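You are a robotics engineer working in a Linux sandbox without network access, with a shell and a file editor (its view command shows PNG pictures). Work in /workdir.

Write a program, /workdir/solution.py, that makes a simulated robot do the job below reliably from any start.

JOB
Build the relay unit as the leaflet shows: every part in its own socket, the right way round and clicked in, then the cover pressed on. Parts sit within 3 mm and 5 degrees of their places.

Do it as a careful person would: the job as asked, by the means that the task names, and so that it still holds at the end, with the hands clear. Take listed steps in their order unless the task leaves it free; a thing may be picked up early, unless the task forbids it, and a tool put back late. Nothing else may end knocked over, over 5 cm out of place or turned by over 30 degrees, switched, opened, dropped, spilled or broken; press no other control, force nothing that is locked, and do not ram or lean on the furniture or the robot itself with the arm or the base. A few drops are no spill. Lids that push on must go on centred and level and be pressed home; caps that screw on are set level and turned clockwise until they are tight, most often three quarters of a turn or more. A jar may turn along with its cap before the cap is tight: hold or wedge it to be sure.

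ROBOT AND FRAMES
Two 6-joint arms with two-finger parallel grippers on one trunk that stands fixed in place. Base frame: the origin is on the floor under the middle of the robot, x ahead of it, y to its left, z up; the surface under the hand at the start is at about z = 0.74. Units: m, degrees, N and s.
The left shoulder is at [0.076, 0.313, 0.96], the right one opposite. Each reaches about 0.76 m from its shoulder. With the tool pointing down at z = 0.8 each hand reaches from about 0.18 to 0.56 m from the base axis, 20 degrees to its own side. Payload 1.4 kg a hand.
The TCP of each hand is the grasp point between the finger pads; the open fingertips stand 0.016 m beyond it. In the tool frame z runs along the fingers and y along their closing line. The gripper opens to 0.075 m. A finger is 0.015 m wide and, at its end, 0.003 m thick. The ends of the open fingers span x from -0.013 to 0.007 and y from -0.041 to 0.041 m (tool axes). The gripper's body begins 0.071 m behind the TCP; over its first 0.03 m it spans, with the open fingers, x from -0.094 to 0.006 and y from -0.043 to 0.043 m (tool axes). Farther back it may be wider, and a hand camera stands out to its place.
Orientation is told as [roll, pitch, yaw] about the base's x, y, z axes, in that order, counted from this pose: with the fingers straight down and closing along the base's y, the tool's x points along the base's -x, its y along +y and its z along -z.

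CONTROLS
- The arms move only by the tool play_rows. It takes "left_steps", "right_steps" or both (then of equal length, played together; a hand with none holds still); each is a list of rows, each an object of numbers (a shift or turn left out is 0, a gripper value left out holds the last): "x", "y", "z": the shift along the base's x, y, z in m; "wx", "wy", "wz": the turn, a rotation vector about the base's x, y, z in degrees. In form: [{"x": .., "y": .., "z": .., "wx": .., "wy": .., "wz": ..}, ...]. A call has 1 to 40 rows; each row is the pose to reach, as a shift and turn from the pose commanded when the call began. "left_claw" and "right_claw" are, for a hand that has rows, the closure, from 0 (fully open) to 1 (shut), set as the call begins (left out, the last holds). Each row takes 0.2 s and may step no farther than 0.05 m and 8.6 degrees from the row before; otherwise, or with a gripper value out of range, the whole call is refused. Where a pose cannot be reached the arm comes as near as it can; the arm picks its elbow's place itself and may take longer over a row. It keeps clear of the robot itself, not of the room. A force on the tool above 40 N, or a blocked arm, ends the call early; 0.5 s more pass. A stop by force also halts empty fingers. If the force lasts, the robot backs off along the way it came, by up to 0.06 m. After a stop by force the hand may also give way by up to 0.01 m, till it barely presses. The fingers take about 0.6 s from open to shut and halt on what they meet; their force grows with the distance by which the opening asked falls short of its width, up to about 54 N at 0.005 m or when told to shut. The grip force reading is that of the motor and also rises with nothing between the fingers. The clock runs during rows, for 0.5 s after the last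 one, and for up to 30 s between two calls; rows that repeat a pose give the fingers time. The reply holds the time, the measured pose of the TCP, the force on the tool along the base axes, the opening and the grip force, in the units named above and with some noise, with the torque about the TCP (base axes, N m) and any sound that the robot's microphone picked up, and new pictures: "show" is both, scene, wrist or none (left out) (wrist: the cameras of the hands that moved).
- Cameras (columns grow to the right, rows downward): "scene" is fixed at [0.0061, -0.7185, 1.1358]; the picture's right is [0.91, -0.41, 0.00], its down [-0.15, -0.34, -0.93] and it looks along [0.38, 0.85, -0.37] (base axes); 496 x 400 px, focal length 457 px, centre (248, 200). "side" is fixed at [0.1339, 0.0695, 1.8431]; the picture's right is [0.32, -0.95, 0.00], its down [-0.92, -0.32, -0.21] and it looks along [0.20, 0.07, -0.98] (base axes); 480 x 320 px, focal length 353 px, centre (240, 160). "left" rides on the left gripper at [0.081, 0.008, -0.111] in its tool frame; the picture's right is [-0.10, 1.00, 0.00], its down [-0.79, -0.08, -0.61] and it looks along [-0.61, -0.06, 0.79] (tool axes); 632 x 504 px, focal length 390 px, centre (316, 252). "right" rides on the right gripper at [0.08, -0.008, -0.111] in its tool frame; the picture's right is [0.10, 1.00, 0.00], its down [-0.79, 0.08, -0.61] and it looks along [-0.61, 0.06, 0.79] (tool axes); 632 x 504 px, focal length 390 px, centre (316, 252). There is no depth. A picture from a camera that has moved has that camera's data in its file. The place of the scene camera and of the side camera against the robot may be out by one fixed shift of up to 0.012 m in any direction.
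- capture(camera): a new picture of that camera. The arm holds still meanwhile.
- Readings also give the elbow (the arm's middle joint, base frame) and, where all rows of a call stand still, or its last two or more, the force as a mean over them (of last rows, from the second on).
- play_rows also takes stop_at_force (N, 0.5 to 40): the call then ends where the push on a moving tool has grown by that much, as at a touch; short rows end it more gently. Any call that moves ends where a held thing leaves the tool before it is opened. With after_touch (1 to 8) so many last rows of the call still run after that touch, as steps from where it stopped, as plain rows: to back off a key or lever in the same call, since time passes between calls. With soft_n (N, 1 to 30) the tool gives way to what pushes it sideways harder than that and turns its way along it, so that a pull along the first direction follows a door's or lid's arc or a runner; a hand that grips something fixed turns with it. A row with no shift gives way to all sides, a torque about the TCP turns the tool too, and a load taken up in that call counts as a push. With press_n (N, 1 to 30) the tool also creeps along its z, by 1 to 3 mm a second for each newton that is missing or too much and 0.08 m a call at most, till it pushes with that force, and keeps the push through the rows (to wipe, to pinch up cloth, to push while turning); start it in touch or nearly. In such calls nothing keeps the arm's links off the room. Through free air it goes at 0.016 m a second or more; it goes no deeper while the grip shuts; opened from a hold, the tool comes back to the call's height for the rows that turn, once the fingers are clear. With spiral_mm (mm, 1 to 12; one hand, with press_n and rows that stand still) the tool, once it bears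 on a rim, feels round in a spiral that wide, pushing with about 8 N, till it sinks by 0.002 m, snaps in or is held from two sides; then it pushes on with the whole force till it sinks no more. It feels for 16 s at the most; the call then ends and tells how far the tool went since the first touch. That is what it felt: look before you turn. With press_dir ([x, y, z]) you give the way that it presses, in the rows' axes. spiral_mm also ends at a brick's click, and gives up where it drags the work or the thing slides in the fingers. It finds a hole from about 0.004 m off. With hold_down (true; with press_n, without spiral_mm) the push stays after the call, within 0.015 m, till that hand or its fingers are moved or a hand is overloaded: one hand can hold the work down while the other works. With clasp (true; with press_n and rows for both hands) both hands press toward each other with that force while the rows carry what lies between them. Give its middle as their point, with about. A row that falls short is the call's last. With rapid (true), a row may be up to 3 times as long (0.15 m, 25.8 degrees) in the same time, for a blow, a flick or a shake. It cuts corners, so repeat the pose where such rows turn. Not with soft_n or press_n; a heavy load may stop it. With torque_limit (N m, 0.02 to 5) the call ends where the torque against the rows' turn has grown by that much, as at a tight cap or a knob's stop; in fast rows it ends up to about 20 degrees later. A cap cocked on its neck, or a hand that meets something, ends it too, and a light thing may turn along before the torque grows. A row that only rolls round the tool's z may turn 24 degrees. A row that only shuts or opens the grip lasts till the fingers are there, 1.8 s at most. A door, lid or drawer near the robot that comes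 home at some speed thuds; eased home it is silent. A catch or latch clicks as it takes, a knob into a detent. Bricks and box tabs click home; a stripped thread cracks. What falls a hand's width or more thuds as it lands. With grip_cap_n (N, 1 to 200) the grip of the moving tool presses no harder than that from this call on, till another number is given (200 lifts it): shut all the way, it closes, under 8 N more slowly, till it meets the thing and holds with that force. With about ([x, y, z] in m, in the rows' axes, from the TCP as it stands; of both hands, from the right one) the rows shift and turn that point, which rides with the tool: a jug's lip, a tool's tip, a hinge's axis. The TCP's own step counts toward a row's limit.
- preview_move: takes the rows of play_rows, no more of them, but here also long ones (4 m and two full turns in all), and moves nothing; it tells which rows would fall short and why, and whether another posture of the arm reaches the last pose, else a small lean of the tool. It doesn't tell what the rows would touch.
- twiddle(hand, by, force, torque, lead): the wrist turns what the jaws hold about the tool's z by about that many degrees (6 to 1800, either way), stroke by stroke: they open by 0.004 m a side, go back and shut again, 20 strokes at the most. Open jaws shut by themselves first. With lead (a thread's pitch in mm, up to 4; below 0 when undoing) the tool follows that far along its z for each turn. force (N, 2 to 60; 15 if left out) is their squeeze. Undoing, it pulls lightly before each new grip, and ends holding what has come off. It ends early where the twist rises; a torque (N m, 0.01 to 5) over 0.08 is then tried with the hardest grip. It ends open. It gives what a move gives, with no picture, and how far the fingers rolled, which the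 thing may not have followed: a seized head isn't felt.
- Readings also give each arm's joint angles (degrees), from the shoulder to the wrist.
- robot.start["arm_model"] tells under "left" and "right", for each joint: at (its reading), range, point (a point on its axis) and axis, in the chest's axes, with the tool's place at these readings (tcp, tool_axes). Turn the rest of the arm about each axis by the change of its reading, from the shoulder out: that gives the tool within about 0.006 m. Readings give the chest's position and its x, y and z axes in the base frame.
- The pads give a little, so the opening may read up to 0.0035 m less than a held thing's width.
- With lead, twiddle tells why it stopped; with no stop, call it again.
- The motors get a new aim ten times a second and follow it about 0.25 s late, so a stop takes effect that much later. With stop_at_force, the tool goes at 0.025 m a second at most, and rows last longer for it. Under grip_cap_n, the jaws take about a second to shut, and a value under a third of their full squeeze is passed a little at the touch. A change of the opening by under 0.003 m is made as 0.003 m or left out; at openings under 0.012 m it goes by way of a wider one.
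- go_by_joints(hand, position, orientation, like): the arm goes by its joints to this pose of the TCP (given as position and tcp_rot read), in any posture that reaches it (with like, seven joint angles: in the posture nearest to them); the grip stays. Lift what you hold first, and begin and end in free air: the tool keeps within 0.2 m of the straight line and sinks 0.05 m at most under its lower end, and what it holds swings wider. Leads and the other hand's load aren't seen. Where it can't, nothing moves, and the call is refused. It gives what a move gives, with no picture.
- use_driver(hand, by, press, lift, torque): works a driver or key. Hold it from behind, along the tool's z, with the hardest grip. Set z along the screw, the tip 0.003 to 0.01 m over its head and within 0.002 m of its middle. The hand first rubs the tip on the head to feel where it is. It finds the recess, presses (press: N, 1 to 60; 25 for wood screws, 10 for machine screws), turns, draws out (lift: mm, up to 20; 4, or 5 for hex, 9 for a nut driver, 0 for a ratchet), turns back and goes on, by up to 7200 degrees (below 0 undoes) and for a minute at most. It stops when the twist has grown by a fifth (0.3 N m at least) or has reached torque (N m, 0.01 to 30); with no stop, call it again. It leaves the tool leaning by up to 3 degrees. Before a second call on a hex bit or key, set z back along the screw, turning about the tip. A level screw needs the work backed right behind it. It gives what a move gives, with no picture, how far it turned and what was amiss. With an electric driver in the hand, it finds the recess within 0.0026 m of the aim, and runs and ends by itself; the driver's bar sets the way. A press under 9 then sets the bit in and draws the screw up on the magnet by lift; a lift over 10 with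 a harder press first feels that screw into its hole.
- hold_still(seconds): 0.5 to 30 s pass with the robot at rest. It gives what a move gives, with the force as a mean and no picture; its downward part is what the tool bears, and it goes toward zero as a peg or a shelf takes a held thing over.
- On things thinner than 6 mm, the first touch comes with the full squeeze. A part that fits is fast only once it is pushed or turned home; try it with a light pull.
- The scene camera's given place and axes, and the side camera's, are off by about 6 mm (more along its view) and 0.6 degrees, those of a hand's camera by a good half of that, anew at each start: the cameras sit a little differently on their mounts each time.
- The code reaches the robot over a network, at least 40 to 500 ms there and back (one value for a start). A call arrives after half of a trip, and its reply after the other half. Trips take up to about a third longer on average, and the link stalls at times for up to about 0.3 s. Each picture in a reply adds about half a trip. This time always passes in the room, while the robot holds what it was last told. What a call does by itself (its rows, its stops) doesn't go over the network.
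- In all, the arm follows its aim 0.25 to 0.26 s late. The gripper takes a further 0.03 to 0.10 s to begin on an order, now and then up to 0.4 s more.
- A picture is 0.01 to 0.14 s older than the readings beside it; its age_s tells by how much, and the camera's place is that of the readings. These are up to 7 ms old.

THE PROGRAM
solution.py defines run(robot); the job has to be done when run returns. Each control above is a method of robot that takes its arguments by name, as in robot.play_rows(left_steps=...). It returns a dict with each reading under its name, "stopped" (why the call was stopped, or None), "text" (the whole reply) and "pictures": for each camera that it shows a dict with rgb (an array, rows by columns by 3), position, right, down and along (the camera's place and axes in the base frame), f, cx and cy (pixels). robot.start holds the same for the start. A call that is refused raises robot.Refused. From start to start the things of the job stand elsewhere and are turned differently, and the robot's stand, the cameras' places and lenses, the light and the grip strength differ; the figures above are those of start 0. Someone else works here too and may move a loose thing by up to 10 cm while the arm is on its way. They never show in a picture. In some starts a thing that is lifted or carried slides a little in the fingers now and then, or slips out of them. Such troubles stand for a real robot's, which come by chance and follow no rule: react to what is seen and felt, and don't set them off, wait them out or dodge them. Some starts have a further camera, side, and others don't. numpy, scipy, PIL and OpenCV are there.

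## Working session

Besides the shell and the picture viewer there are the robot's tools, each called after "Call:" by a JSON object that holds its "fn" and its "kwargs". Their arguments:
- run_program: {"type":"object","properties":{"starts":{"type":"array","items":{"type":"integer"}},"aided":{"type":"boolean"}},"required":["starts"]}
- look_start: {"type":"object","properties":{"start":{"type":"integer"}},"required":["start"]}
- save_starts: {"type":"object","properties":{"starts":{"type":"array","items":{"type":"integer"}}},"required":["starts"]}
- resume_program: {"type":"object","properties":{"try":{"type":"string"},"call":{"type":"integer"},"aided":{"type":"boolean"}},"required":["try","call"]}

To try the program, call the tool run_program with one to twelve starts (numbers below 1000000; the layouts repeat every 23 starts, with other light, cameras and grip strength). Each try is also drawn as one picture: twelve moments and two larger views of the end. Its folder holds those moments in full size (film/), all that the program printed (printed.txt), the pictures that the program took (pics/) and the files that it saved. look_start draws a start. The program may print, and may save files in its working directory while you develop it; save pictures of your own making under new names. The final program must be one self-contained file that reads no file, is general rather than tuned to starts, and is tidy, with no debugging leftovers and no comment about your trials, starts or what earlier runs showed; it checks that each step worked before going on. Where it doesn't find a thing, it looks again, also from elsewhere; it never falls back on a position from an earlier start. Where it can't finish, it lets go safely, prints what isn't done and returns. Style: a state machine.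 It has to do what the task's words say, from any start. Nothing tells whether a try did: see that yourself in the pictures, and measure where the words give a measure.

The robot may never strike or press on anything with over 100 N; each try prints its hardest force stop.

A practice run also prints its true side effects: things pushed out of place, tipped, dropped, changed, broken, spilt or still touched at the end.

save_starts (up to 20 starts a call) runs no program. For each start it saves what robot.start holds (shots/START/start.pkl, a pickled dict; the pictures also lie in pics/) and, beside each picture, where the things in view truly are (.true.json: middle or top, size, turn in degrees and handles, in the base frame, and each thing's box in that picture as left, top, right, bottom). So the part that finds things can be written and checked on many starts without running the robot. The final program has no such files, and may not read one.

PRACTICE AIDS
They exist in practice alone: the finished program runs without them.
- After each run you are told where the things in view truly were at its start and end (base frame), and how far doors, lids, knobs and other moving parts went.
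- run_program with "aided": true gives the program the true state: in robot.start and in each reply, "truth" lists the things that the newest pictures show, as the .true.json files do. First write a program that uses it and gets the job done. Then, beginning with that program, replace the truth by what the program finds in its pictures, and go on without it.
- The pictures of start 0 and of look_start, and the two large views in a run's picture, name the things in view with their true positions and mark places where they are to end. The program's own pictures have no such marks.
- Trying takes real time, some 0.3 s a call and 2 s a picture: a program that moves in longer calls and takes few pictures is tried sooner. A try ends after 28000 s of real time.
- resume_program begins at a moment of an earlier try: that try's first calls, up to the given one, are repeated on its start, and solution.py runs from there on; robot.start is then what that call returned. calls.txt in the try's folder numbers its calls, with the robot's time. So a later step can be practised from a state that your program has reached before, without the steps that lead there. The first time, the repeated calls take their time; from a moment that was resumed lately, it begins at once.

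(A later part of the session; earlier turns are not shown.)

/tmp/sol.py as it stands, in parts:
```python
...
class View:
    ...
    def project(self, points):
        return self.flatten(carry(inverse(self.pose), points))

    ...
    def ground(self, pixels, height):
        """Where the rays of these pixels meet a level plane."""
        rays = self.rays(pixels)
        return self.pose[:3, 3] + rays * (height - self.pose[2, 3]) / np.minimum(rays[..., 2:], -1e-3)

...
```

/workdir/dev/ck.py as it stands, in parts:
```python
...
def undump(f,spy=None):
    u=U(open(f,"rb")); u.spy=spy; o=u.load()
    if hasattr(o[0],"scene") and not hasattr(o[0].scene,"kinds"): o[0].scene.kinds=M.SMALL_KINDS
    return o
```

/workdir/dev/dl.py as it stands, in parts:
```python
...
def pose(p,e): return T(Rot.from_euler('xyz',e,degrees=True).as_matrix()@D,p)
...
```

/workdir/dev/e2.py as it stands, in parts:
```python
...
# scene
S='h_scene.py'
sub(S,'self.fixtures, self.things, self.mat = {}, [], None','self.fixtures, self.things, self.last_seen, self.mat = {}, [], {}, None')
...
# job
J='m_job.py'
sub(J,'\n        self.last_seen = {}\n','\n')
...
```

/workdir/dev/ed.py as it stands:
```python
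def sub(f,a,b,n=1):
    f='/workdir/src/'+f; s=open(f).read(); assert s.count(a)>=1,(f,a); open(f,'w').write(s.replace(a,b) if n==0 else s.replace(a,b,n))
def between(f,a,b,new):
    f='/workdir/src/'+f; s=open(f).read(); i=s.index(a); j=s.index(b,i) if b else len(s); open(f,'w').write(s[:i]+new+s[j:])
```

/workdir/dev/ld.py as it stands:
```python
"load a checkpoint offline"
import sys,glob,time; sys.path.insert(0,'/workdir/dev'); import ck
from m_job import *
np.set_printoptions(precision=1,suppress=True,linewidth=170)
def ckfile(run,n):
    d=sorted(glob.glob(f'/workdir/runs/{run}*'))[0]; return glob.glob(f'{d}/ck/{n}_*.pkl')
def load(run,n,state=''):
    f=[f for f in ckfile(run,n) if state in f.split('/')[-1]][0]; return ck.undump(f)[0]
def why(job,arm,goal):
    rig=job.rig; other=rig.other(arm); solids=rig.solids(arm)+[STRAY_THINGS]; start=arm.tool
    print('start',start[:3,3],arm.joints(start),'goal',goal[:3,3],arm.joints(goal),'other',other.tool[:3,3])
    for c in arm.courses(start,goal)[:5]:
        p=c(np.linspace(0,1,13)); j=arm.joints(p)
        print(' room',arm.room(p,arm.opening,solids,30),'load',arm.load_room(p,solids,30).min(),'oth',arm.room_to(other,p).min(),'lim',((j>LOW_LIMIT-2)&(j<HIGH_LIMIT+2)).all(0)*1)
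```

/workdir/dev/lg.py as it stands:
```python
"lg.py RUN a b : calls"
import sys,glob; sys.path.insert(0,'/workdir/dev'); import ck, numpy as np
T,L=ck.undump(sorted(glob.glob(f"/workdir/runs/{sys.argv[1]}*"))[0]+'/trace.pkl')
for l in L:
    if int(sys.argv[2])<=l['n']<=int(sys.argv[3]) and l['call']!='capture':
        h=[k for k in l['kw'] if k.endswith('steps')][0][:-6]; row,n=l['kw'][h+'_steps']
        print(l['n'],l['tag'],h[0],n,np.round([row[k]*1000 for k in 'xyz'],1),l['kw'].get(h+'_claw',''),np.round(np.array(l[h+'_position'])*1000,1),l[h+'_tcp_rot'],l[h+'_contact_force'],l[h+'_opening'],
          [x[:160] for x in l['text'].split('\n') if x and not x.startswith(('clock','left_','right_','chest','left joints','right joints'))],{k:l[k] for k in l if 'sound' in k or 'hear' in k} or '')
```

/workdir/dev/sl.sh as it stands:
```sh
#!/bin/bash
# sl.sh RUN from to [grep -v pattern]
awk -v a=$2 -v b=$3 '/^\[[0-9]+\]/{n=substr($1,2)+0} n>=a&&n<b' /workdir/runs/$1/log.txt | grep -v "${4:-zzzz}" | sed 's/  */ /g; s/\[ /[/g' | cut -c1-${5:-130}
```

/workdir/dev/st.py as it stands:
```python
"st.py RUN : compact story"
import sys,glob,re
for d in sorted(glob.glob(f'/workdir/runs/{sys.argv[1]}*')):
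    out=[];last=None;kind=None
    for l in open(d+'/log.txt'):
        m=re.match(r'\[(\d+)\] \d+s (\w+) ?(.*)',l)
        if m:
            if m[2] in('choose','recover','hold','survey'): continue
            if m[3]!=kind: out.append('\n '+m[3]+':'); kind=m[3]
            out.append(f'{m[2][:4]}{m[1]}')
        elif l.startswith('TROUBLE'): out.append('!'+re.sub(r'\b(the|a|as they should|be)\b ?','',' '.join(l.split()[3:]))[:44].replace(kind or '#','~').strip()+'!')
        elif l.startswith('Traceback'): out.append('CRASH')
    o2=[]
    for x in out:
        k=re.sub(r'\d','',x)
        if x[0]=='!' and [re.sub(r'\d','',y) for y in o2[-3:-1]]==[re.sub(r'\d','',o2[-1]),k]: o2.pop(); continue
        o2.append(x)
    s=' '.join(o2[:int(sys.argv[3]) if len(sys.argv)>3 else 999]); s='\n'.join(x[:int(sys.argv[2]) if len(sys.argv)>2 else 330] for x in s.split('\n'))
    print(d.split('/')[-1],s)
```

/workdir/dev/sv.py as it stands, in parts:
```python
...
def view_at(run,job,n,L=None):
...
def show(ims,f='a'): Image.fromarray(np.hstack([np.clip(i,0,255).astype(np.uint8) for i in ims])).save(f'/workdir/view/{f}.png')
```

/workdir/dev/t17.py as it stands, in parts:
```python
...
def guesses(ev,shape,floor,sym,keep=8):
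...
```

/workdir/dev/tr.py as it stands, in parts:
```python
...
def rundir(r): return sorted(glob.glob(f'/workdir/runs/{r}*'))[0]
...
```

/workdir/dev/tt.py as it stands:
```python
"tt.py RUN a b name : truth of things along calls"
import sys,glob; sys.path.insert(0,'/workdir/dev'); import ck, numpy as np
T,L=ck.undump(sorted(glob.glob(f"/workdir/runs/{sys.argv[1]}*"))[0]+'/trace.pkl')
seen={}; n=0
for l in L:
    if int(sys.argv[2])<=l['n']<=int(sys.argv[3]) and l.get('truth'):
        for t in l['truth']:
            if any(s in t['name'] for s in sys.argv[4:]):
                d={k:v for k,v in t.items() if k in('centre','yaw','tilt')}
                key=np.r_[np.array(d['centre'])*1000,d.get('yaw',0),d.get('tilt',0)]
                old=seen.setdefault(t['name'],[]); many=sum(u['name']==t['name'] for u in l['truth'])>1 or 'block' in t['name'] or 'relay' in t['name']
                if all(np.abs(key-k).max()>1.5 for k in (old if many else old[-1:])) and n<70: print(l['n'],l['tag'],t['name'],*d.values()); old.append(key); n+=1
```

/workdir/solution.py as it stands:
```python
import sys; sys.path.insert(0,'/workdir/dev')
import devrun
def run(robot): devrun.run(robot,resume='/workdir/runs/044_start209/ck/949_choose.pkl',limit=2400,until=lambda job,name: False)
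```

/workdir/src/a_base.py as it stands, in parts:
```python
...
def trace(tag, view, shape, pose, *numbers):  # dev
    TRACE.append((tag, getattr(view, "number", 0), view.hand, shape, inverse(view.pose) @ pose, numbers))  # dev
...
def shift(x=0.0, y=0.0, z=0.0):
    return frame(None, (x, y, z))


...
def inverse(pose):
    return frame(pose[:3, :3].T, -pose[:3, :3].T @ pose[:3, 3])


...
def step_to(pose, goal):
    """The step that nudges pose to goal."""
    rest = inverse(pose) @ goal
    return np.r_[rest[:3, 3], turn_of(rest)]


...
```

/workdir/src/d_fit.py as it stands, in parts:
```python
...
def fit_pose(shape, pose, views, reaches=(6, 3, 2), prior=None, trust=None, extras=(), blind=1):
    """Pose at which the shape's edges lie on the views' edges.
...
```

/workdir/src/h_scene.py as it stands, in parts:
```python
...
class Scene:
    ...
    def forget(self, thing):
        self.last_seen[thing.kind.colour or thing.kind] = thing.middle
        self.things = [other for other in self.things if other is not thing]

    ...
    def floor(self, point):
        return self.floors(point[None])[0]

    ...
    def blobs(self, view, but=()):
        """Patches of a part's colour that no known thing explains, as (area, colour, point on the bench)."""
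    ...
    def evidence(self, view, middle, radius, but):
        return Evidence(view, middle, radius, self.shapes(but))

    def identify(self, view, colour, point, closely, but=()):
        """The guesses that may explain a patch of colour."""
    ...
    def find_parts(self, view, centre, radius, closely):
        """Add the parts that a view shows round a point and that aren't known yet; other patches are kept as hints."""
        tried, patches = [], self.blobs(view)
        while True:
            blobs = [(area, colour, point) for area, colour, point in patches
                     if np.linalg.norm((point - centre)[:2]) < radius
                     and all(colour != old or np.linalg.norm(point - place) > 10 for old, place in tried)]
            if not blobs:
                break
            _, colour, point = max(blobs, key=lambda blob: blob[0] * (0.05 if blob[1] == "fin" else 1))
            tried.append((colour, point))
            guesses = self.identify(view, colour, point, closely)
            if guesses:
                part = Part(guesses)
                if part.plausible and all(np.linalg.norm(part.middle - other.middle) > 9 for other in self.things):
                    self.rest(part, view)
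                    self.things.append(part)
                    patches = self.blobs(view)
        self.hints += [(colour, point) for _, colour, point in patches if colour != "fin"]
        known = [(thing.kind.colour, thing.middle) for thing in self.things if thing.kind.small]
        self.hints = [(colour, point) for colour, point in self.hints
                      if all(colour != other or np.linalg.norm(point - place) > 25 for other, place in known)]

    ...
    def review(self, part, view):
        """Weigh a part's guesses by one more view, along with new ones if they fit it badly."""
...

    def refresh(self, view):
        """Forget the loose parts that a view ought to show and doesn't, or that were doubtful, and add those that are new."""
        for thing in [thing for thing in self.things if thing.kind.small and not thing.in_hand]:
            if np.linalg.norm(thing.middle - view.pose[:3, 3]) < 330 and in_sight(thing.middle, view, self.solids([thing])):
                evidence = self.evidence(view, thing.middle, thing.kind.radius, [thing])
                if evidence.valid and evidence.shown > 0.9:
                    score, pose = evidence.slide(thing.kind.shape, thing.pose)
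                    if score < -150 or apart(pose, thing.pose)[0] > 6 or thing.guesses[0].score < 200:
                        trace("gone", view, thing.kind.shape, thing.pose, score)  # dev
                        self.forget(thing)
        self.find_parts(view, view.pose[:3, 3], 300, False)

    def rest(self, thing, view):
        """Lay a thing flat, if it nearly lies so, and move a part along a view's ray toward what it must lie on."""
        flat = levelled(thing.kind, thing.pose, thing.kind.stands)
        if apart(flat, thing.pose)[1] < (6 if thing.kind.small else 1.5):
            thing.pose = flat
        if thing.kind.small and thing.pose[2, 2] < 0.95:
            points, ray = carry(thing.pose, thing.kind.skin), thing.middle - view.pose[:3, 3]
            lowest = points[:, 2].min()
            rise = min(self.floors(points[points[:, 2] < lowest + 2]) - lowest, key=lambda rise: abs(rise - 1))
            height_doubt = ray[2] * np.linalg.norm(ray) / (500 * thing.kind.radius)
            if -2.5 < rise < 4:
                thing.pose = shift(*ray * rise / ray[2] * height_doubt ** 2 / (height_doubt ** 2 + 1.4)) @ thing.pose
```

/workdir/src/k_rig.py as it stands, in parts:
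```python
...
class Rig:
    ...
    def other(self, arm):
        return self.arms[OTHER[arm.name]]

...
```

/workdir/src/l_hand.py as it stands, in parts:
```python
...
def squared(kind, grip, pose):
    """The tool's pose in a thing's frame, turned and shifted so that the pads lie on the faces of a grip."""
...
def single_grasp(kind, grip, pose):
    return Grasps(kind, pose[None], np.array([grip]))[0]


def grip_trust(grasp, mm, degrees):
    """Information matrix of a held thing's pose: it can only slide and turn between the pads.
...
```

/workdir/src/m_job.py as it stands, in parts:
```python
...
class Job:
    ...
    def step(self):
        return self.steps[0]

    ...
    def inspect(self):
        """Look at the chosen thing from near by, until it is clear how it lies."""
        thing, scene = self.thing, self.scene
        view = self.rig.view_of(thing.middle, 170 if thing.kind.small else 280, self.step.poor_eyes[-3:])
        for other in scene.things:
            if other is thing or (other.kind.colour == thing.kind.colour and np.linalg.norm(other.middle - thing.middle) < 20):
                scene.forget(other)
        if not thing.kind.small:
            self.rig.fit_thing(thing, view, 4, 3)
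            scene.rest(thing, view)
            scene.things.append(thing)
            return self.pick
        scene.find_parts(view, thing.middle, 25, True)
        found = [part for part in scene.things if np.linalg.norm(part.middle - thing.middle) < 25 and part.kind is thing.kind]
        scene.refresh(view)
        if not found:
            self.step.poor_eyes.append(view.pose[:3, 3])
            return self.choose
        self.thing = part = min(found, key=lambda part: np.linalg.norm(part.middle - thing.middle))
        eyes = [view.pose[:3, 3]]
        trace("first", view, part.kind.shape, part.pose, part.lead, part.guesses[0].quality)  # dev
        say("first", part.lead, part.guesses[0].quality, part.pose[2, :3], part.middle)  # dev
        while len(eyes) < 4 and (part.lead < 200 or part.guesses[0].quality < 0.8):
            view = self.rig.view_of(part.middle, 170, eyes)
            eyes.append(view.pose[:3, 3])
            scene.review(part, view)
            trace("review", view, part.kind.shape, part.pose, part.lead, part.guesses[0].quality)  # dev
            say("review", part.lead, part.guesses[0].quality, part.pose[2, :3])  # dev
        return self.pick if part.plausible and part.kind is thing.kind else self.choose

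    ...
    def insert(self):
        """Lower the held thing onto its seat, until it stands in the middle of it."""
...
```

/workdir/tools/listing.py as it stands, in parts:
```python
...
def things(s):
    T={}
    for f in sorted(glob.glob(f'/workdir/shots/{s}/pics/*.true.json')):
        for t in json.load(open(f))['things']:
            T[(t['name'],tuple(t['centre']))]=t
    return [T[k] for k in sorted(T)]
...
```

```bash
cd /workdir/dev; cat > /tmp/e.py <<'E'
from ed import *
sub('h_scene.py','if -2.5 < rise < 4:','if -2.5 < rise < 8:')
sub('h_scene.py','[(colour, point) for _, colour, point in patches if colour != "fin"]','[(colour, point) for area, colour, point in patches if colour != "fin" or area > 600]')
E
PYTHONPATH=. python /tmp/e.py; cd ..; for s in 223 224 229 226; do python dev/st.py 044_start$s 400 | grep -i "sink\|radio\|cover"; done; dev/sl.sh 044_start229 1060 1200 'close in|meet|held|thing' 150 | grep -v "^\[.*choose\|recover"
```

```text
 heat sink: insp721 pick723 inse732 push740 rele744 
 radio module: insp747 pick749 drag749 insp759 insp761 pick763 set_774 insp780 pick785 inse795 push805 inse813 push823 !~ did not go in! inse832 push842 rele845 
 cover: insp848 pick851 inse864 !right arm was stopped: stopped in row 4 (rig! sear865 insp867 pick869 inse880 push892 rele897 
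 heat sink: insp791 pick797 inse808 push824 inse832 push846 !~ did not go in! inse855 push863 rele866 
 radio module: insp869 pick871 inse884 push890 rele893 
 cover: insp896 pick899 inse910 push918 rele923 
 heat sink: insp926 pick928 inse939 push947 !~ in hand could not made out! put_952 sear956 insp958 sear960 insp962 sear964 insp966 sear968 insp970 sear972 insp974 sear976 insp978 sear980 insp982 sear984 insp986 sear988 insp990 sear992 insp994 pick996 inse1006 push1016 rele1019 
 radio module: insp1022 pick1024 hand1039 inse1061 push1072 set_1080 insp1086 pick1097 inse1110 push1124 inse1132 push1154 !~ did not go in! inse1163 push1179 rele1182 
 cover: insp1185 pick1188 inse1197 push1209 inse1214 push1226 rele1231 
 heat sink: insp1046 pick1049 inse1060 push1068 rele1071 
 radio module: insp1074 pick1077 inse1090 push1100 rele1103 
 cover: insp1106 pick1109 inse1120 push1128 rele1133 
[1060] 1270s hold radio module
 held 0.71 [-3.4 0.2 5.3 0.3 0.2 -0.2]
 plan right insert 5.08 3.30
[1061] 1272s insert radio module
 held 0.64 [-1.5 0. 2.2 0.1 -1.2 0.2]
 thing unit 0.75 [-0. 0.2 1.6 0.5 -0.6 -0.1]
 held 0.65 [-0.9 0.2 1.8 0. 0.7 -0.1]
 thing unit 0.74 [0. -0. 0. 0.1 -0.1 -0.1]
 close in 14.00 [-0.3 1.6 0.8] 1.67 0.88
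 held 0.68 [-0.7 0.1 1.2 -0. -0.3 0. ]
 thing unit 0.74 [-0.9 -0.6 0.4 -0.1 0. 0.1]
 close in 14.00 [0.2 2.6 2.4] 2.63 0.30
 held 0.72 [-0.5 0.1 0.9 0. 0.1 -0.1]
 thing unit 0.72 [0.5 0.1 -0.1 0. -0. 0. ]
 close in 14.00 [-0.7 -0.4 -1.6] 0.80 0.28
 held 0.68 [-0.4 0.1 0.7 -0. -0.1 0. ]
 thing unit 0.74 [-0.2 -0.9 0. -0.1 -0.2 0. ]
 lowered [-0.4 1. 3.5 0.3 0.2 -0.1] 1.07 [2.7 0.8 1. ] 0
[1072] 1286s push radio module
 held 0.69 [-0.3 0.1 0.6 0. -0.2 -0. ]
 thing unit 0.73 [1.1 -0.1 -1.9 -0. -0.2 0. ]
 leant [-0.2 1. 3.6 0.4 -0.3 -0.1] [-0.7 -1.1 7.3]
 pushed 17 [-0.2 0.2 16.8] 0
 pushed 23 [-2.8 -0.8 21.5] 0
 pushed 29 [-3.4 -1.9 3. ] 0
[1079] 1295s hold radio module
 held 0.74 [0.2 0. 0.5 -0.2 -2.1 0.1]
 plan right set down 8.96 3.23
[1080] 1296s set_down radio module
 held 0.79 [-0.1 0.1 0.2 0.1 -0.2 0. ]
[1086] 1301s inspect radio module
 first 604.74 0.65 [0. 0. 1.] [310. -2.4 747.8]
 review 373.68 0.70 [0. -0. 1.]
 review 730.31 0.79 [0. 0. 1.]
 review 900 0.86 [0. 0. 1.]
[1097] 1315s pick radio module
 plan left insert 5.55 tilt 30.00 grasp 1.44 20.00 0.00
 thing radio module 0.81 [1.2 0.1 -1. -0. -1.5 -0. ]
 thing radio module 0.83 [0.5 -0.6 1.1 -0.2 -0.6 -0.4]
 close in 14 [-1.7 1.4 -0.1] 2.19 0.47
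 thing radio module 0.80 [1.7 -0. -1.1 -0.3 -0.9 -0. ]
 close in 14 [-0.2 -2.5 -1.5] 2.06 0.21
 thing radio module 0.81 [-0.8 -0.2 0.7 -0.4 -0.8 0.1]
 close in 14 [1.1 0.2 -0. ] 1.06 0.15
 down [0. 0. -0.2] 0.00
 gripped 18.90 of 20.00 off [0.1 0. 0.1 0. -0.1 -0.1]
[1109] 1321s hold radio module
 held 0.81 [-0.4 0.1 2.7 0. -1.2 0. ]
 plan left insert 2.91 3.23
[1110] 1322s insert radio module
 held 0.77 [-0.4 0.1 0.1 0.1 2.5 0.1]
 thing unit 0.74 [0.5 1.9 1.6 0.3 1.1 -0.3]
 held 0.78 [0.2 -0.1 -0.5 -0.3 0. -0.4]
 thing unit 0.74 [0.2 -0.1 0.3 0.2 0.1 0. ]
 close in 14.00 [-3. 0.2 -1.5] 2.99 0.43
 held 0.75 [0.4 0. -0.6 0. 0.3 0.2]
 thing unit 0.74 [0.2 0.1 -0. -0.1 0. 0.1]
 close in 14.00 [1.9 0.2 4.3] 1.90 0.73
 held 0.80 [0.1 0. -0.1 -0.1 -0.2 -0.1]
 thing unit 0.74 [-0.2 -0.3 -0.1 -0. 0. -0.1]
 close in 14.00 [-0.4 1.1 -2.8] 1.13 0.37
 held 0.80 [0.1 0. -0.1 -0. 0. -0. ]
 thing unit 0.73 [-0.3 0.4 0.1 0.1 0. 0.1]
 close in 14.00 [-0.4 1.1 -2.1] 1.21 0.38
 held 0.79 [0.1 0. -0.2 0.1 0.1 0.1]
 thing unit 0.74 [-0.7 0.4 0.1 -0.1 -0.1 0.1]
 close in 14.00 [-0.2 1. 0.9] 1.05 0.41
 held 0.76 [-0.1 0. 0.1 0.1 0. 0.1]
 thing unit 0.74 [0.3 -0.4 -1. -0.1 0.2 -0.2]
 lowered [1. 0.4 3.3 -0.1 -0.3 0.2] 1.00 [-11.2 4.8 1.6] 0
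[1124] 1334s push radio module
 held 0.74 [-0.2 0. 0.3 -0. -0.1 -0. ]
 thing unit 0.74 [-1.7 0.3 -1.5 -0.1 0.2 0.3]
 leant [0.8 0.3 3.2 -0.2 0. -0. ] [-0.7 -0.5 8.8]
 pushed 17 [1.9 -2.1 17.9] 0
 pushed 23 [-1.4 -0.8 23. ] 0
 pushed 29 [-10.9 5. -0.1] 0
[1131] 1342s hold radio module
 held 0.76 [1. 0. 0. 0. -2.7 -0.1]
 plan left insert 2.82 3.21
[1132] 1342s insert radio module
 held 0.75 [-0.2 0. 0.3 0.1 -0.2 0.1]
 thing unit 0.75 [0.6 0.9 2.8 0.1 -0.4 -0.1]
 held 0.78 [0. -0.1 -0. -0.2 0.2 -0.1]
 thing unit 0.74 [-0. -0.2 -0.4 0.1 0. 0. ]
 close in 14.00 [-0.8 -0.3 -2. ] 0.85 0.17
 held 0.78 [-0. -0. 0. 0. 0. -0.]
 thing unit 0.74 [0.7 -0.3 -0.3 -0.1 -0. -0.1]
 close in 14.00 [-0.7 -0.7 -1.1] 0.98 0.25
 held 0.79 [-0. -0. 0. 0. -0. -0.]
 thing unit 0.75 [0.5 -0.5 0. -0. -0. -0.1]
 close in 14.00 [-1.4 -0.4 -2.5] 1.48 0.22
 held 0.78 [0.1 -0. -0.2 -0. 0. -0.1]
 thing unit 0.74 [0.6 -0.4 0.1 0. 0. -0.1]
 close in 14.00 [-1.2 -0.3 0.3] 1.26 0.28
 held 0.77 [0.2 0.1 -0.3 0.1 0.2 0.1]
 thing unit 0.74 [-0.3 0.3 0.3 0.1 0. 0.1]
 close in 14.00 [1.7 -1. 3.7] 1.95 0.47
 held 0.78 [0. 0. 0. -0. -0.2 -0. ]
 thing unit 0.74 [-0.7 0.2 0. -0.1 0. 0.1]
 close in 14.00 [1.2 -0.5 -0.2] 1.33 0.52
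 held 0.74 [0.1 0. -0.3 0.1 0.4 0.1]
 thing unit 0.74 [-0.2 0.3 -0.3 0. 0. 0.1]
 lowered [3.1 0.3 2. 0.4 -0.9 -0.1] 3.12 [2.2 -0.4 0.8] 0
 held 0.79 [0. -0. 0.1 -0.1 -0.2 -0.1]
 thing unit 0.73 [-0.3 0.1 0.1 -0. 0. 0. ]
 close in 14.00 [-0.6 1.4 -0.7] 1.55 0.33
 held 0.78 [-0. 0. 0. 0.1 -0.1 0.1]
 thing unit 0.74 [0.3 -0.2 -0.2 0. -0.1 -0. ]
 close in 14.00 [-0.2 0.6 -2. ] 0.61 0.23
 held 0.71 [0.1 0. -0.2 0.1 0.2 -0.1]
 thing unit 0.74 [-0.4 0.5 -0.4 -0. -0. 0. ]
 lowered [0.9 0.7 3.2 0.1 -0.4 0. ] 0.87 [3.6 -3.1 3.1] 0
[1154] 1360s push radio module
 held 0.71 [0.2 -0. -0.3 -0. 0. -0.1]
 thing unit 0.73 [-1.2 -0.5 -2.2 -0.2 0.4 0. ]
 leant [1. 0.8 3.1 0. -0.5 0.2] [-2.2 1.1 9.5]
 pushed 17 [-0.7 0.1 17.4] 0
 pushed 23 [0.3 -1.3 24.4] 0
 pushed 29 [-6.8 2.1 1.6] 0
TROUBLE 1160 push the radio module did not go in
[1162] 1370s hold radio module
 held 0.75 [-0.3 0.1 0.8 0.1 -1. 0.2]
 plan left insert 5.87 3.54
[1163] 1371s insert radio module
 held 0.76 [-0.2 -0. 0.3 -0. 0.1 -0. ]
 thing unit 0.75 [0.5 0.6 3.2 0.1 -0.5 0.1]
 held 0.78 [-0. -0.1 0. -0.2 0.2 -0.1]
 thing unit 0.74 [0.9 -0.7 -0.8 0. -0. -0.1]
 close in 14.00 [-1.5 -1.6 -3.8] 2.19 0.46
 held 0.78 [0.1 -0. -0.1 -0.1 0. -0. ]
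 thing unit 0.73 [-0. -0. 0.1 0. 0.1 -0. ]
 close in 14.00 [-1.1 0.1 -0.7] 1.10 0.42
 held 0.78 [0.1 -0. -0.1 0. -0. -0.1]
 thing unit 0.73 [1.3 -0.8 0.1 0. -0. -0.1]
 close in 14.00 [-2. 0.4 -2.6] 2.05 0.44
 held 0.78 [0.1 0. -0.1 -0. 0. 0.1]
 thing unit 0.74 [-1. 0.7 -0.3 -0.1 0. 0. ]
 close in 14.00 [1.7 0.5 -0.1] 1.77 0.44
 held 0.77 [0.1 0.1 -0.1 0.2 0.1 0.1]
 thing unit 0.74 [0.5 -0.1 0.5 0. 0.1 -0. ]
 close in 14.00 [1.9 -0.7 4.1] 2.06 0.26
 held 0.79 [-0. -0.1 0. -0.2 -0.1 -0.2]
 thing unit 0.74 [-0.6 0.5 -0.3 0.1 -0.1 0.1]
 close in 14.00 [-1.2 0.8 -3.5] 1.47 0.35
 held 0.68 [-0.1 0.2 0. 0.2 0.3 0.4]
 thing unit 0.74 [-0.8 0.6 0. -0.1 0.1 0.1]
 lowered [2.3 -0.1 -0. 0. -0.7 -0.1] 2.28 [1.2 -0.3 1.6] 0
[1179] 1383s push radio module
 held 0.81 [-0.3 -0.1 0.4 0. -0.1 -0.2]
 thing unit 0.73 [-1.2 -0.3 -2.7 -0.1 0.5 0.1]
 leant [2. 0.1 -0.2 0.4 -1. -0.1] [0.3 -0.5 9.6]
 pushed 17 [-0.5 -0.9 17.3] 1
[1182] 1387s release radio module
[1185] 1390s inspect cover
 thing cover 0.90 [1.9 0.2 1.2 0.3 -0.6 0.5]
[1188] 1392s pick cover
 plan right insert 3.58 tilt 15.00 grasp 0.91 45.60 0.00
 thing cover 0.86 [-0.5 -1.8 -1.2 0.3 0.5 -0.4]
 thing cover 0.85 [-0.3 0.3 -0.5 -0.2 0.5 -0. ]
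 close in 24 [-0.3 0.6 -1.8] 0.92 0.27
 down [0.4 0.7 -0.3] 0.00
 gripped 44.80 of 45.60 off [0.8 0.4 0.1 0.1 -0.1 0.1]
[1196] 1396s hold cover
 held 0.85 [-0.5 0. -0.1 -0.2 0.3 0.2]
 plan right insert 2.54 1.63
[1197] 1397s insert cover
 held 0.77 [0.3 -0.1 -0. -0.3 -0.4 0.2]
 thing unit 0.64 [1.3 -1.7 3. -0. -1.2 -0.2]
 held 0.72 [0.1 -0.1 -0.2 -0.2 0.6 -0.2]
 thing unit 0.64 [-0.2 0. 0.1 0.1 -0. -0.1]
 close in 12.00 [1.5 1.7 3.6] 2.30 0.76
 held 0.79 [-0.1 0.1 0.2 0.3 -0.5 0.1]
 thing unit 0.66 [0.5 0. -0. -0. -0.1 -0. ]
 close in 12.00 [-0.8 -0.8 -3.4] 1.09 0.36
 held 0.80 [-0.1 0. -0. 0.1 0.2 -0. ]
 thing unit 0.66 [0. 0. -0.1 -0.1 0. 0. ]
 close in 12.00 [-0.4 -1. -0.1] 1.11 0.46
 held 0.80 [-0. 0. 0. -0. -0. 0.]
 thing unit 0.66 [-0.2 -0. -0. 0.1 0.1 -0. ]
 close in 12.00 [-0.2 -0.5 -1.5] 0.54 0.11
 held 0.73 [0.1 -0.2 -0.2 -0.4 0.3 -0. ]
 thing unit 0.65 [0.8 0.4 -0.2 0. -0. -0.1]
 lowered [0.1 -1.2 6.5 0.5 0.2 -0.1] 1.34 [-1. -1. 2.6] 0
```

```bash
cd /workdir; dev/sl.sh 044_start229 939 965 'close in|meet' 150 | grep -v "^\[.*choose\|recover" | tail -22; python dev/tt.py 044_start229 940 996 "heat sink"; cat > /tmp/a.py <<'E'
import sys; sys.path.insert(0,'/workdir/dev')
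from sv import *
run='044_start229'
job=load(run,956,'search'); sc=job.scene
L=ck.undump(tr.rundir(run)+'/trace.pkl')[1]
caps=[l['n'] for l in L if l['call']=='capture' and 956<l['n']<968]
ims=[]
for n in caps:
    v=view_at(run,job,n,L)
    if n in (958,960): ims.append(v.smooth)
    for a,c,p in sc.blobs(v):
        if c=='fin' and np.linalg.norm(p[:2]-(310,0))<80:
            pixel=v.project(p); fl=sc.floor(v.ground(pixel,sc.floor(p)+8)); ev=sc.evidence(v,v.ground(pixel,fl+8),SINK.radius,())
            gs=sc.identify(v,c,p,True); g=gs and max(gs,key=lambda g:g.score)
            print(n,round(a),p,ev.valid and (round(ev.shown,2),round(ev.odd,2)),g and (round(g.score),round(g.quality,2),g.pose[2,:3]))
show(ims)
E
python /tmp/a.py
```

```text
 held 0.48 [-0.1 0.7 0.2 1.2 -0.1 -2.5]
 thing unit 0.69 [0. 1.9 3.3 0.6 0.2 0. ]
 held 0.51 [0.1 -0.1 -0. 0.2 -0.1 -0.3]
 thing unit 0.77 [-1.6 0.9 -0.4 -0.1 0.2 0.3]
 close in 10.10 [0.7 1.1 -3.4] 1.29 1.09
 held 0.47 [0. 0.1 0.3 -0.1 -0.4 -0. ]
 thing unit 0.76 [0.1 -0.2 -0.1 -0.1 0.1 -0.1]
 close in 10.10 [0.1 0.7 -1.6] 0.71 0.36
 held 0.42 [-1.2 -0.2 -0.3 0.2 1.8 0.3]
 thing unit 0.74 [-0.4 0.4 0. -0. -0.1 0.1]
 lowered [-0. -0.7 -1.3 0.2 -2. 0.2] 0.78 [-0.1 0. 0.3] 0
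[947] 1119s push heat sink
 held 0.29 [0.2 0.1 0. 0.2 -0.8 -0.2]
TROUBLE 949 push the heat sink in the hand could not be made out
[951] 1124s hold heat sink
 held 0.40 [0.9 0.1 -0.3 -0.1 -1.1 -0.5]
[952] 1128s put_aside heat sink
[956] 1132s search heat sink
[958] 1135s inspect heat sink
[960] 1140s search heat sink
[962] 1144s inspect heat sink
[964] 1147s search heat sink
940 insert heat sink [0.442, -0.004, 0.811] -81.0 3
942 insert heat sink [0.444, -0.005, 0.801] -80.0 2
944 insert heat sink [0.445, -0.005, 0.799] -79.0 2
946 insert heat sink [0.444, -0.004, 0.787] -79.0 2
948 push heat sink [0.44, 0.0, 0.779] -79.0 2
951 recover heat sink [0.438, 0.002, 0.807] -80.0 2
953 put_aside heat sink [0.325, -0.011, 0.795] -39.0 29
954 put_aside heat sink [0.325, -0.013, 0.755] -39.0 29
955 put_aside heat sink [0.32, -0.01, 0.75] -38.0 26
958 881 [320.6 -12.7 750. ] (np.float64(1.0), np.float64(0.0)) (1561, np.float64(0.88), array([-0. , -0.4,  0.9]))
960 786 [321.5 -14.1 750. ] (np.float64(1.0), np.float64(0.0)) (877, np.float64(0.54), array([ 0.2,  0.1, -1. ]))
962 825 [319.7 -14.6 750. ] (np.float64(1.0), np.float64(0.0)) (1561, np.float64(0.89), array([-0. , -0.4,  0.9]))
964 803 [321.2 -13.5 750. ] (np.float64(1.0), np.float64(0.0)) (872, np.float64(0.46), array([ 0.6,  0. , -0.8]))
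966 823 [320.6 -14.3 750. ] (np.float64(1.0), np.float64(0.0)) (1546, np.float64(0.88), array([ 0. , -0.4,  0.9]))
```

View /workdir/view/a.png

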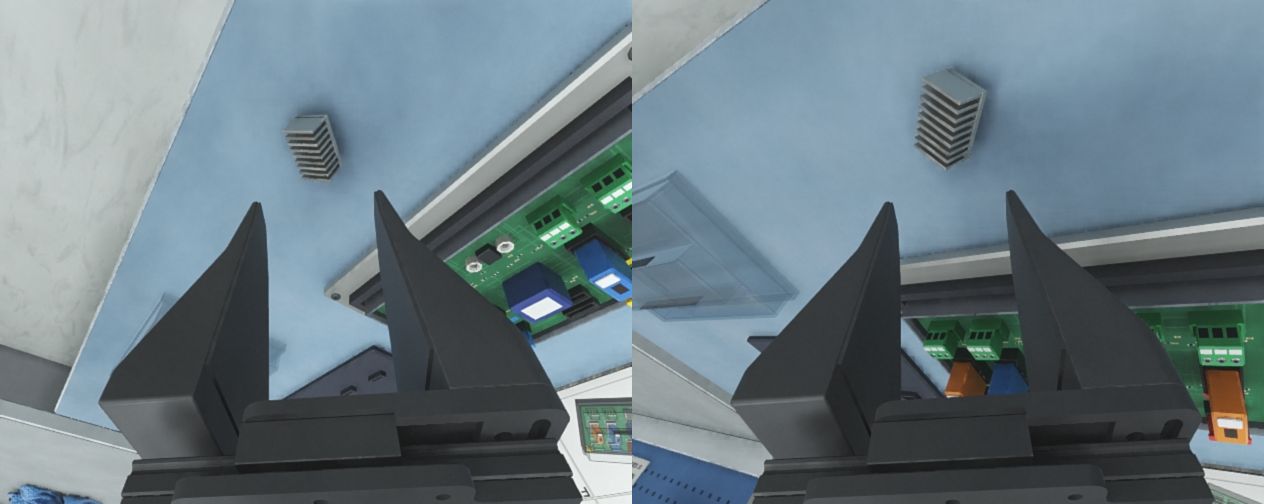

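```bash
cd /workdir; dev/sl.sh 044_start229 926 942 'meet' 150 | grep -v "^\[.*choose\|recover" | head -30; python dev/tt.py 044_start229 920 942 "heat sink" "relay board"; python dev/lg.py 044_start229 934 941; python dev/tr.py 044_start229 939 941 947
```

```text
[926] 1093s inspect heat sink
 first 239.54 0.86 [0. -0. 1.] [619.5 18. 751.1]
[928] 1096s pick heat sink
 plan left move 16.05 tilt 30.00 grasp 0.77 20.00 20.02
 thing heat sink 0.82 [-0.4 -1. -1.8 0.9 0.4 -0.1]
 thing heat sink 0.79 [-0.8 -0.4 0.5 -0.1 0.2 -0.3]
 close in 14 [-1.9 -0.1 -2.4] 2.41 0.47
 thing heat sink 0.79 [0.1 0. 0.2 0. -0.1 0.1]
 close in 14 [-1.3 -0.2 0.3] 1.18 0.28
 down [-0.1 -0.2 0.7] 0.00
 gripped 19.20 of 20.00 off [-0.4 -0.2 -0.6 0.1 0.2 0. ]
[938] 1104s hold heat sink
 held 0.58 [-7.8 -0.5 -6.2 -1.7 2.1 2.8]
 plan left insert 5.95 0.52
[939] 1106s insert heat sink
 held 0.48 [-0.1 0.7 0.2 1.2 -0.1 -2.5]
 thing unit 0.69 [0. 1.9 3.3 0.6 0.2 0. ]
 held 0.51 [0.1 -0.1 -0. 0.2 -0.1 -0.3]
 thing unit 0.77 [-1.6 0.9 -0.4 -0.1 0.2 0.3]
 close in 10.10 [0.7 1.1 -3.4] 1.29 1.09
 held 0.47 [0. 0.1 0.3 -0.1 -0.4 -0. ]
 thing unit 0.76 [0.1 -0.2 -0.1 -0.1 0.1 -0.1]
 close in 10.10 [0.1 0.7 -1.6] 0.71 0.36
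 held 0.42 [-1.2 -0.2 -0.3 0.2 1.8 0.3]
 thing unit 0.74 [-0.4 0.4 0. -0. -0.1 0.1]
 lowered [-0. -0.7 -1.3 0.2 -2. 0.2] 0.78 [-0.1 0. 0.3] 0
920 insert relay board [0.484, 0.0, 0.775] -90.0 0
920 insert heat sink [0.62, 0.017, 0.75] 6.0 0
937 pick heat sink [0.621, 0.019, 0.751] -3.0 2
938 pick heat sink [0.612, 0.023, 0.771] -4.0 2
940 insert heat sink [0.442, -0.004, 0.811] -81.0 3
942 insert heat sink [0.444, -0.005, 0.801] -80.0 2
934 pick l 13 [-1.6 -0.1 -1.8]  [593.8  18.3 780. ] [-1.2, -30.7, -13.3] [-3.1, 2.0, 0.8] 0.0437 [] 
936 pick l 11 [  2.6  -1.2 -13.2]  [596.1  16.9 767.6] [-1.2, -30.3, -13.6] [-4.4, 1.4, 0.0] 0.0437 [] 
937 pick l 1 [0. 0. 0.] 1.0 [595.1  17.2 765. ] [-1.1, -30.2, -13.6] [1.6, -0.6, 0.1] 0.0192 [] 
938 pick l 12 [-8.7  2.5 26.4]  [585.4  20.1 785.6] [-0.9, -29.5, -13.8] [4.0, -2.2, -0.8] 0.0192 [] 
940 insert l 18 [-147.2   -5.4   35.5]  [438.8  14.4 824. ] [2.6, -29.8, -92.5] [1.6, -1.0, 0.5] 0.0192 [] 
```

View /workdir/view/a.png

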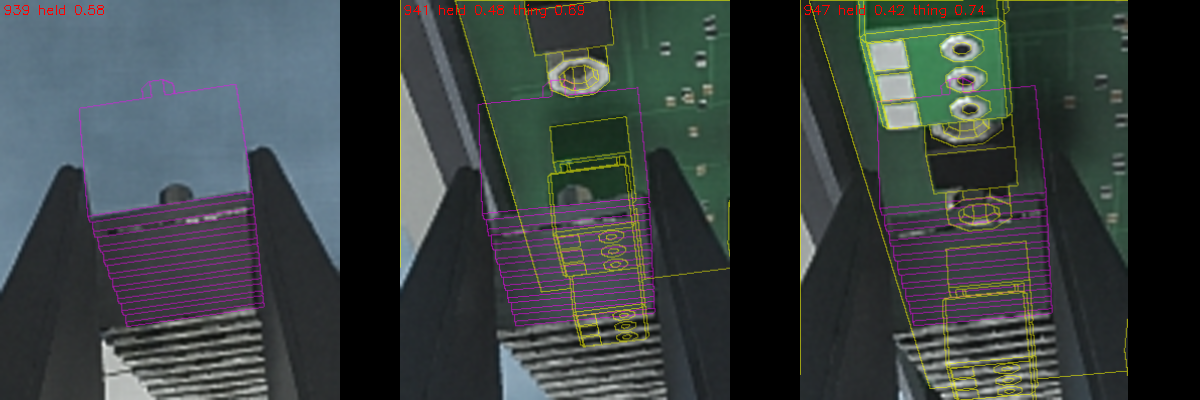

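```bash
cd /workdir; cat src/d_fit.py | sed -n 1,175p; cat > /tmp/a.py <<'E'
import sys; sys.path.insert(0,'/workdir/dev')
from sv import *
run='044_start229'
job=load(run,938,'hold'); sc=job.scene; arm=job.holder
L=ck.undump(tr.rundir(run)+'/trace.pkl')[1]
view=view_at(run,job,939,L)
kind,grasp=arm.held.kind,arm.grasp
square = single_grasp(kind, grasp.grip, squared(kind, grasp.grip, grasp.pose))
prior, trust = view.tool @ inverse(square.pose), grip_trust(square, 2, 6)
print(grasp.pose)
for x,z in itertools.product((0,-4,4,-8,8),repeat=2):
    start=view.tool @ shift(x, 0, z) @ inverse(grasp.pose)
    fit = fit_pose(kind.shape, start, [view], (8, 4, 2), prior, trust/4, [])
    print(x,z,round(fit.quality,2),fit.count,step_to(grasp.pose, inverse(fit.pose) @ view.tool) / STEP_UNITS)
E
python /tmp/a.py
```

```text
from c_models import *

# ----------------------------------------------------------------------------- pictures and pose fitting


class View:
    """A picture with its camera's pose, and the things that stand in the way as (shape, pose) in the camera's frame."""

    def __init__(self, picture, pose):
        self.rgb = picture["rgb"]
        self.smooth = cv2.GaussianBlur(self.rgb.astype(np.float32), (0, 0), 0.6)
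        self.focal = picture["f"]
        self.centre = np.array([picture["cx"], picture["cy"]]) - 0.5
        self.size = np.array(self.rgb.shape[1::-1])
        self.pose = pose
        self.blockers = []
        self.gain = np.ones(3)
        self.smaller = {}

    def shrunk(self, times):
        """The same view with so many times fewer rows and columns."""
        if times == 1:
            return self
        if times not in self.smaller:
            width, height = self.size // times
            rgb = cv2.resize(self.rgb[:height * times, :width * times], (width, height), interpolation=cv2.INTER_AREA)
            cx, cy = (self.centre + 0.5) / times
            self.smaller[times] = View({"rgb": rgb, "f": self.focal / times, "cx": cx, "cy": cy}, None)
        small = self.smaller[times]
        small.pose, small.blockers, small.gain = self.pose, self.blockers, self.gain
        return small

    def flatten(self, local):
        return local[..., :2] / np.maximum(local[..., 2:], 1.0) * self.focal + self.centre

    def project(self, points):
        return self.flatten(carry(inverse(self.pose), points))

    def rays(self, pixels):
        flat = (np.asarray(pixels, float) - self.centre) / self.focal
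        return np.concatenate([flat, np.ones(flat.shape[:-1] + (1,))], -1) @ self.pose[:3, :3].T

    def ground(self, pixels, height):
        """Where the rays of these pixels meet a level plane."""
        rays = self.rays(pixels)
        return self.pose[:3, 3] + rays * (height - self.pose[2, 3]) / np.minimum(rays[..., 2:], -1e-3)

    def free(self):
        """Mask of the pixels that no blocker covers."""
        small = self.shrunk(4)
        mask = cv2.erode((small.draw(self.blockers, (0, 0, *small.size), 1) < 0).astype(np.uint8), None)
        return cv2.resize(mask, self.size.tolist(), interpolation=cv2.INTER_NEAREST)

    def window(self, shape, local, margin):
        """Left, top, right and bottom of the part of the picture round a shape, or None."""
        points = carry(local, shape.points)
        pixels = self.flatten(points[points[:, 2] > 20])
        if len(pixels) == 0:
            return None
        low = np.maximum(np.floor(pixels.min(0) - margin), 0).astype(int)
        high = np.minimum(np.ceil(pixels.max(0) + margin), self.size).astype(int)
        return (*low, *high) if (high - low > 8).all() else None

    def draw(self, things, window, fine):
        """Number of the nearest face at each of fine x fine points a pixel (-1: none), for (shape, pose) pairs."""
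        left, top, right, bottom = window
        width, height = (right - left) * fine, (bottom - top) * fine
        faces, nearness = np.full((height, width), -1, np.int16), np.zeros((height, width), np.float32)
        columns, rows = np.arange(width, dtype=np.float32), np.arange(height, dtype=np.float32)
        middle, focal = (self.centre - (left, top) + 0.5) * fine - 0.5, self.focal * fine
        first = 0
        for shape, local in things:
            corners, normals = carry(local, shape.corners), shape.normals @ local[:3, :3].T
            offsets = (corners[:, 0] * normals).sum(1)
            flat = corners[..., :2] / np.maximum(corners[..., 2:], 1.0) * focal + middle
            low = np.maximum(np.ceil(flat.min(1)), 0).astype(int)
            high = np.minimum(np.floor(flat.max(1)) + 1, (width, height)).astype(int)
            shown = np.nonzero((offsets < -1e-6) & (corners[..., 2].min(1) > 10) & (high > low).all(1))[0]
            flat, planes = flat[shown], normals[shown] / offsets[shown, None] / (focal, focal, 1)
            planes[:, 2] -= planes[:, :2] @ middle
            sides = np.roll(flat, -1, 1) - flat
            slopes = sides[..., 0] / np.where(np.abs(sides[..., 1]) < 1e-6, 1, sides[..., 1])
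            starts = flat[..., 0] - slopes * flat[..., 1]
            lefts = np.where(sides[..., 1] > 1e-6, starts, -1e12)
            rights = np.where(sides[..., 1] < -1e-6, starts, 1e12)
            for k, (i, (x0, y0), (x1, y1), (a, b, c)) in enumerate(
                    zip(shown.tolist(), low[shown].tolist(), high[shown].tolist(), planes.tolist())):
                x, y = columns[x0:x1], rows[y0:y1, None]
                run = y * slopes[k]
                near = a * x + (b * y + c)
                seen = (x >= (run + lefts[k]).max(1, keepdims=True).astype(np.float32))
                seen &= x <= (run + rights[k]).min(1, keepdims=True).astype(np.float32)
                seen &= near > nearness[y0:y1, x0:x1]
                np.copyto(nearness[y0:y1, x0:x1], near, where=seen)
                np.copyto(faces[y0:y1, x0:x1], first + i, where=seen)
            first += len(shape.corners)
        return faces


def sample(image, x, y):
    return cv2.remap(image, x.astype(np.float32), y.astype(np.float32), cv2.INTER_LINEAR,
                     borderMode=cv2.BORDER_REPLICATE)


class Sketch:
    """A shape drawn into a view, and how well the picture's edges match its edges at each small offset."""

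    HALF = 4
    TAPER = np.exp(-0.5 * (np.arange(-HALF, HALF + 1) / 3.0) ** 2).astype(np.float32)
    NOISE = 150.0
    FLOOR = 0.04

    def __init__(self, view, shape, pose, reach, learn, extras=()):
        self.view, self.shape, self.count = view, shape, 0
        back = inverse(view.pose)
        self.local = back @ pose
        self.window = view.window(shape, self.local, reach + 6)
        if self.window is None:
            return
        left, top, right, bottom = self.window
        self.fine = 3 if (right - left) * (bottom - top) < 30000 else 2 if reach < 5 else 1
        self.things = [(shape, self.local)] + [(other, back @ place) for other, place in extras] + view.blockers
        self.faces = view.draw(self.things, self.window, self.fine)
        self.real = view.smooth[top:bottom, left:right]
        self.colour_in(learn)
        self.find_edges(reach)
        if self.count:
            self.match(reach)

    def colour_in(self, learn):
        """Colour each group of faces: by its paint or, with learn, as the picture shows it."""
        firsts = np.cumsum([0] + [len(shape.group_paint) for shape, _ in self.things])
        total, self.own = firsts[-1], firsts[1]
        self.group = np.concatenate([shape.group + first for (shape, _), first in zip(self.things, firsts)] + [[total]])
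        self.paints = np.array([PAINT[paint] for shape, _ in self.things for paint in shape.group_paint], float)
        rise = np.concatenate([shape.group_normal @ (self.view.pose @ local)[2, :3] for shape, local in self.things])
        palette = self.paints * self.view.gain * (0.66 + 0.34 * np.clip(rise, -0.3, 1))[:, None]
        self.labels = labels = self.group[self.faces[self.fine // 2::self.fine, self.fine // 2::self.fine]].astype(np.int16)
        self.pure = cv2.erode(labels, None) == cv2.dilate(labels, None)
        if learn:
            weights, flat = np.where(self.pure, 1.0, 0.05).ravel(), labels.ravel()
            sums = np.stack([np.bincount(flat, weights * self.real[..., c].ravel(), total + 1) for c in range(3)], 1)
            palette = (sums[:-1] + 0.1 * palette) / (np.bincount(flat, weights, total + 1)[:-1, None] + 0.1)
        self.palette = palette
        table = np.zeros((total + 1, 4), np.uint8)
        table[:-1] = np.c_[np.clip(palette, 0, 255), np.full(total, 255)]
        drawn = table[self.group].view(np.uint32)[:, 0][self.faces].view(np.uint8).reshape(*self.faces.shape, 4)
        drawn = cv2.resize(drawn, self.real.shape[1::-1], interpolation=cv2.INTER_AREA)
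        self.drawn = cv2.GaussianBlur(drawn.astype(np.float32), (0, 0), 0.8)

    def find_edges(self, reach):
        """Pick points along the shape's visible edges."""
        shape, view = self.shape, self.view
        start, end = carry(self.local, shape.edge_from), carry(self.local, shape.edge_to)
        facing = ((shape.normals[shape.edge_face] @ self.local[:3, :3].T) * start).sum(1) < 0
        along = view.flatten(end) - view.flatten(start)
        lengths = np.linalg.norm(along, axis=1) * (facing & (start[:, 2] > 10) & (end[:, 2] > 10))
        self.spacing = float(np.clip(lengths.sum() / 2500, 2.5, 9))
        counts = np.clip((lengths / self.spacing).astype(int), lengths > 3, 150)
        edge = np.repeat(np.arange(len(counts)), counts)
        index = np.arange(len(edge)) - np.repeat(np.cumsum(counts) - counts, counts)
        share = ((index + 1) / (counts[edge] + 1))[:, None]
        pixels = view.flatten(start[edge] + share * (end - start)[edge])
        normals = unit(along[edge])[:, ::-1] * (-1, 1)
        keep = ((pixels > 4) & (pixels < view.size - 5)).all(1)

        def face_at(offset):
            x, y = ((pixels + offset * normals - self.window[:2] + 0.5) * self.fine).astype(int).T
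            return self.faces[np.clip(y, 0, self.faces.shape[0] - 1), np.clip(x, 0, self.faces.shape[1] - 1)]

        gap = 0.15 + 0.7 / self.fine
        inner, outer = face_at(-gap), face_at(gap)
        keep &= (inner == shape.edge_face[edge]) & (self.group[inner] != self.group[outer])
        blocker = len(self.group) - 1 - sum(len(other.corners) for other, _ in view.blockers)
        keep &= face_at(-2.5) < blocker
[[ -0.9   0.    0.5 -22.8]
 [  0.    1.    0.    0. ]
 [ -0.5   0.   -0.9  22.5]
 [  0.    0.    0.    1. ]]
0 0 0.34 388 [ 7.6  0.7 -1.5  0.2 -6.2 -0.2]
0 -4 0.67 401 [ 3.4  0.2  2.3 -1.6  0.8  2.4]
0 4 0.28 401 [-0.4  0.7 -1.4  0.5  1.7 -0.7]
0 -8 0.67 405 [ 3.2 -0.   2.5 -1.7  0.7  2.3]
0 8 0.29 397 [ 0.1  0.6 -1.6  0.5 -3.1 -0.4]
-4 0 0.67 402 [ 3.3  0.   2.4 -1.7  0.7  2.3]
-4 -4 0.68 402 [ 3.3 -0.   2.4 -1.6  0.7  2.4]
-4 4 0.31 402 [ 1.3  0.6  0.6 -0.   4.7  0.9]
-4 -8 0.46 398 [ 7.6  0.5  3.6 -1.1 -5.2  1. ]
-4 8 0.22 393 [ 1.9  0.7 -2.4  0.2  0.2 -0.3]
4 0 0.28 404 [-0.7  0.7 -0.9  0.6  1.6 -0.4]
4 -4 0.31 390 [ 4.7  0.7 -1.1  0.2 -4.1 -0.3]
4 4 0.49 419 [-10.    0.1  -4.   -0.6  12.5  -0.2]
4 -8 0.55 394 [ 3.4  0.2  2.2 -1.6  0.8  2.3]
4 8 0.71 413 [-7.8 -0.5 -6.2 -1.7  2.1  2.8]
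-8 0 0.67 395 [ 3.3 -0.4  2.4 -1.2  0.7  2.7]
-8 -4 0.45 399 [ 7.4  0.4  3.9 -1.  -5.3  0.9]
-8 4 0.68 403 [ 3.3 -0.   2.4 -1.6  0.7  2.4]
-8 -8 0.23 395 [ 7.4  0.3  3.5 -0.1  1.1 -0. ]
-8 8 0.53 393 [ 3.5  0.   2.1 -1.7  0.8  2.3]
8 0 0.5 417 [-9.8  0.  -4.9 -0.7 12.8 -0.1]
8 -4 0.27 397 [-0.1  0.6 -0.9  0.5 -3.4 -0.4]
8 4 0.69 415 [-7.8 -0.5 -6.1 -1.7  2.1  2.7]
8 -8 0.25 396 [ 2.   0.7 -1.4  0.3 -0.9 -0.4]
8 8 0.66 416 [-8.5 -0.4 -4.9 -1.7  1.8  2.7]
```

```bash
cd /workdir/dev; cat > /tmp/e.py <<'E'
from ed import *
sub('m_job.py','''        scene.refresh(view)
        if not found:
            self.step.poor_eyes.append(view.pose[:3, 3])
            return self.choose
''','''        if not found:
            self.step.poor_eyes.append(view.pose[:3, 3])
            found = scene.confirm(thing, view)
        scene.refresh(view)
        if not found:
            return self.choose
''')
sub('h_scene.py','''    def refresh(self, view):''','''    def confirm(self, part, view):
        """Take a forgotten part back if a view bears out its old guesses well; return it in a list, if so."""
        if all(np.linalg.norm(part.middle - other.middle) > 12 for other in self.things):
            self.review(part, view)
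            if part.plausible and part.guesses[0].quality > 0.7 and part.guesses[0].latest > 200:
                self.things.append(part)
                return [part]
        return []

    def refresh(self, view):''')
E
PYTHONPATH=. python /tmp/e.py; cd ..; cat > /tmp/a.py <<'E'
import sys; sys.path.insert(0,'/workdir/dev')
from sv import *
run='044_start229'
job=load(run,958,'inspect'); sc=job.scene; th=job.thing
L=ck.undump(tr.rundir(run)+'/trace.pkl')[1]
v=view_at(run,job,960,L); sc.forget(th)
print(sc.confirm(th,v),th.guesses[0].quality,th.guesses[0].latest,th.pose[2],th.middle); sc.refresh(v); print(th in sc.things)
E
python /tmp/a.py
```

```text
[<h_scene.Part object at 0x7f8d9d251810>] 0.8875408265552297 1367.5864420550301 [  0.   -0.4   0.9 740.9] [319.4 -11.3 749.8]
True
```

```bash
cd /workdir; cp dev/stub.py solution.py; cat solution.py; rm -rf old/src_046; cp -r src old/src_046; df -h /workdir | tail -1
```

```text
import sys; sys.path.insert(0,'/workdir/dev')
import devrun
def run(robot): devrun.run(robot,limit=2200)
/dev/vda        252G   14G   68G  18% /
```

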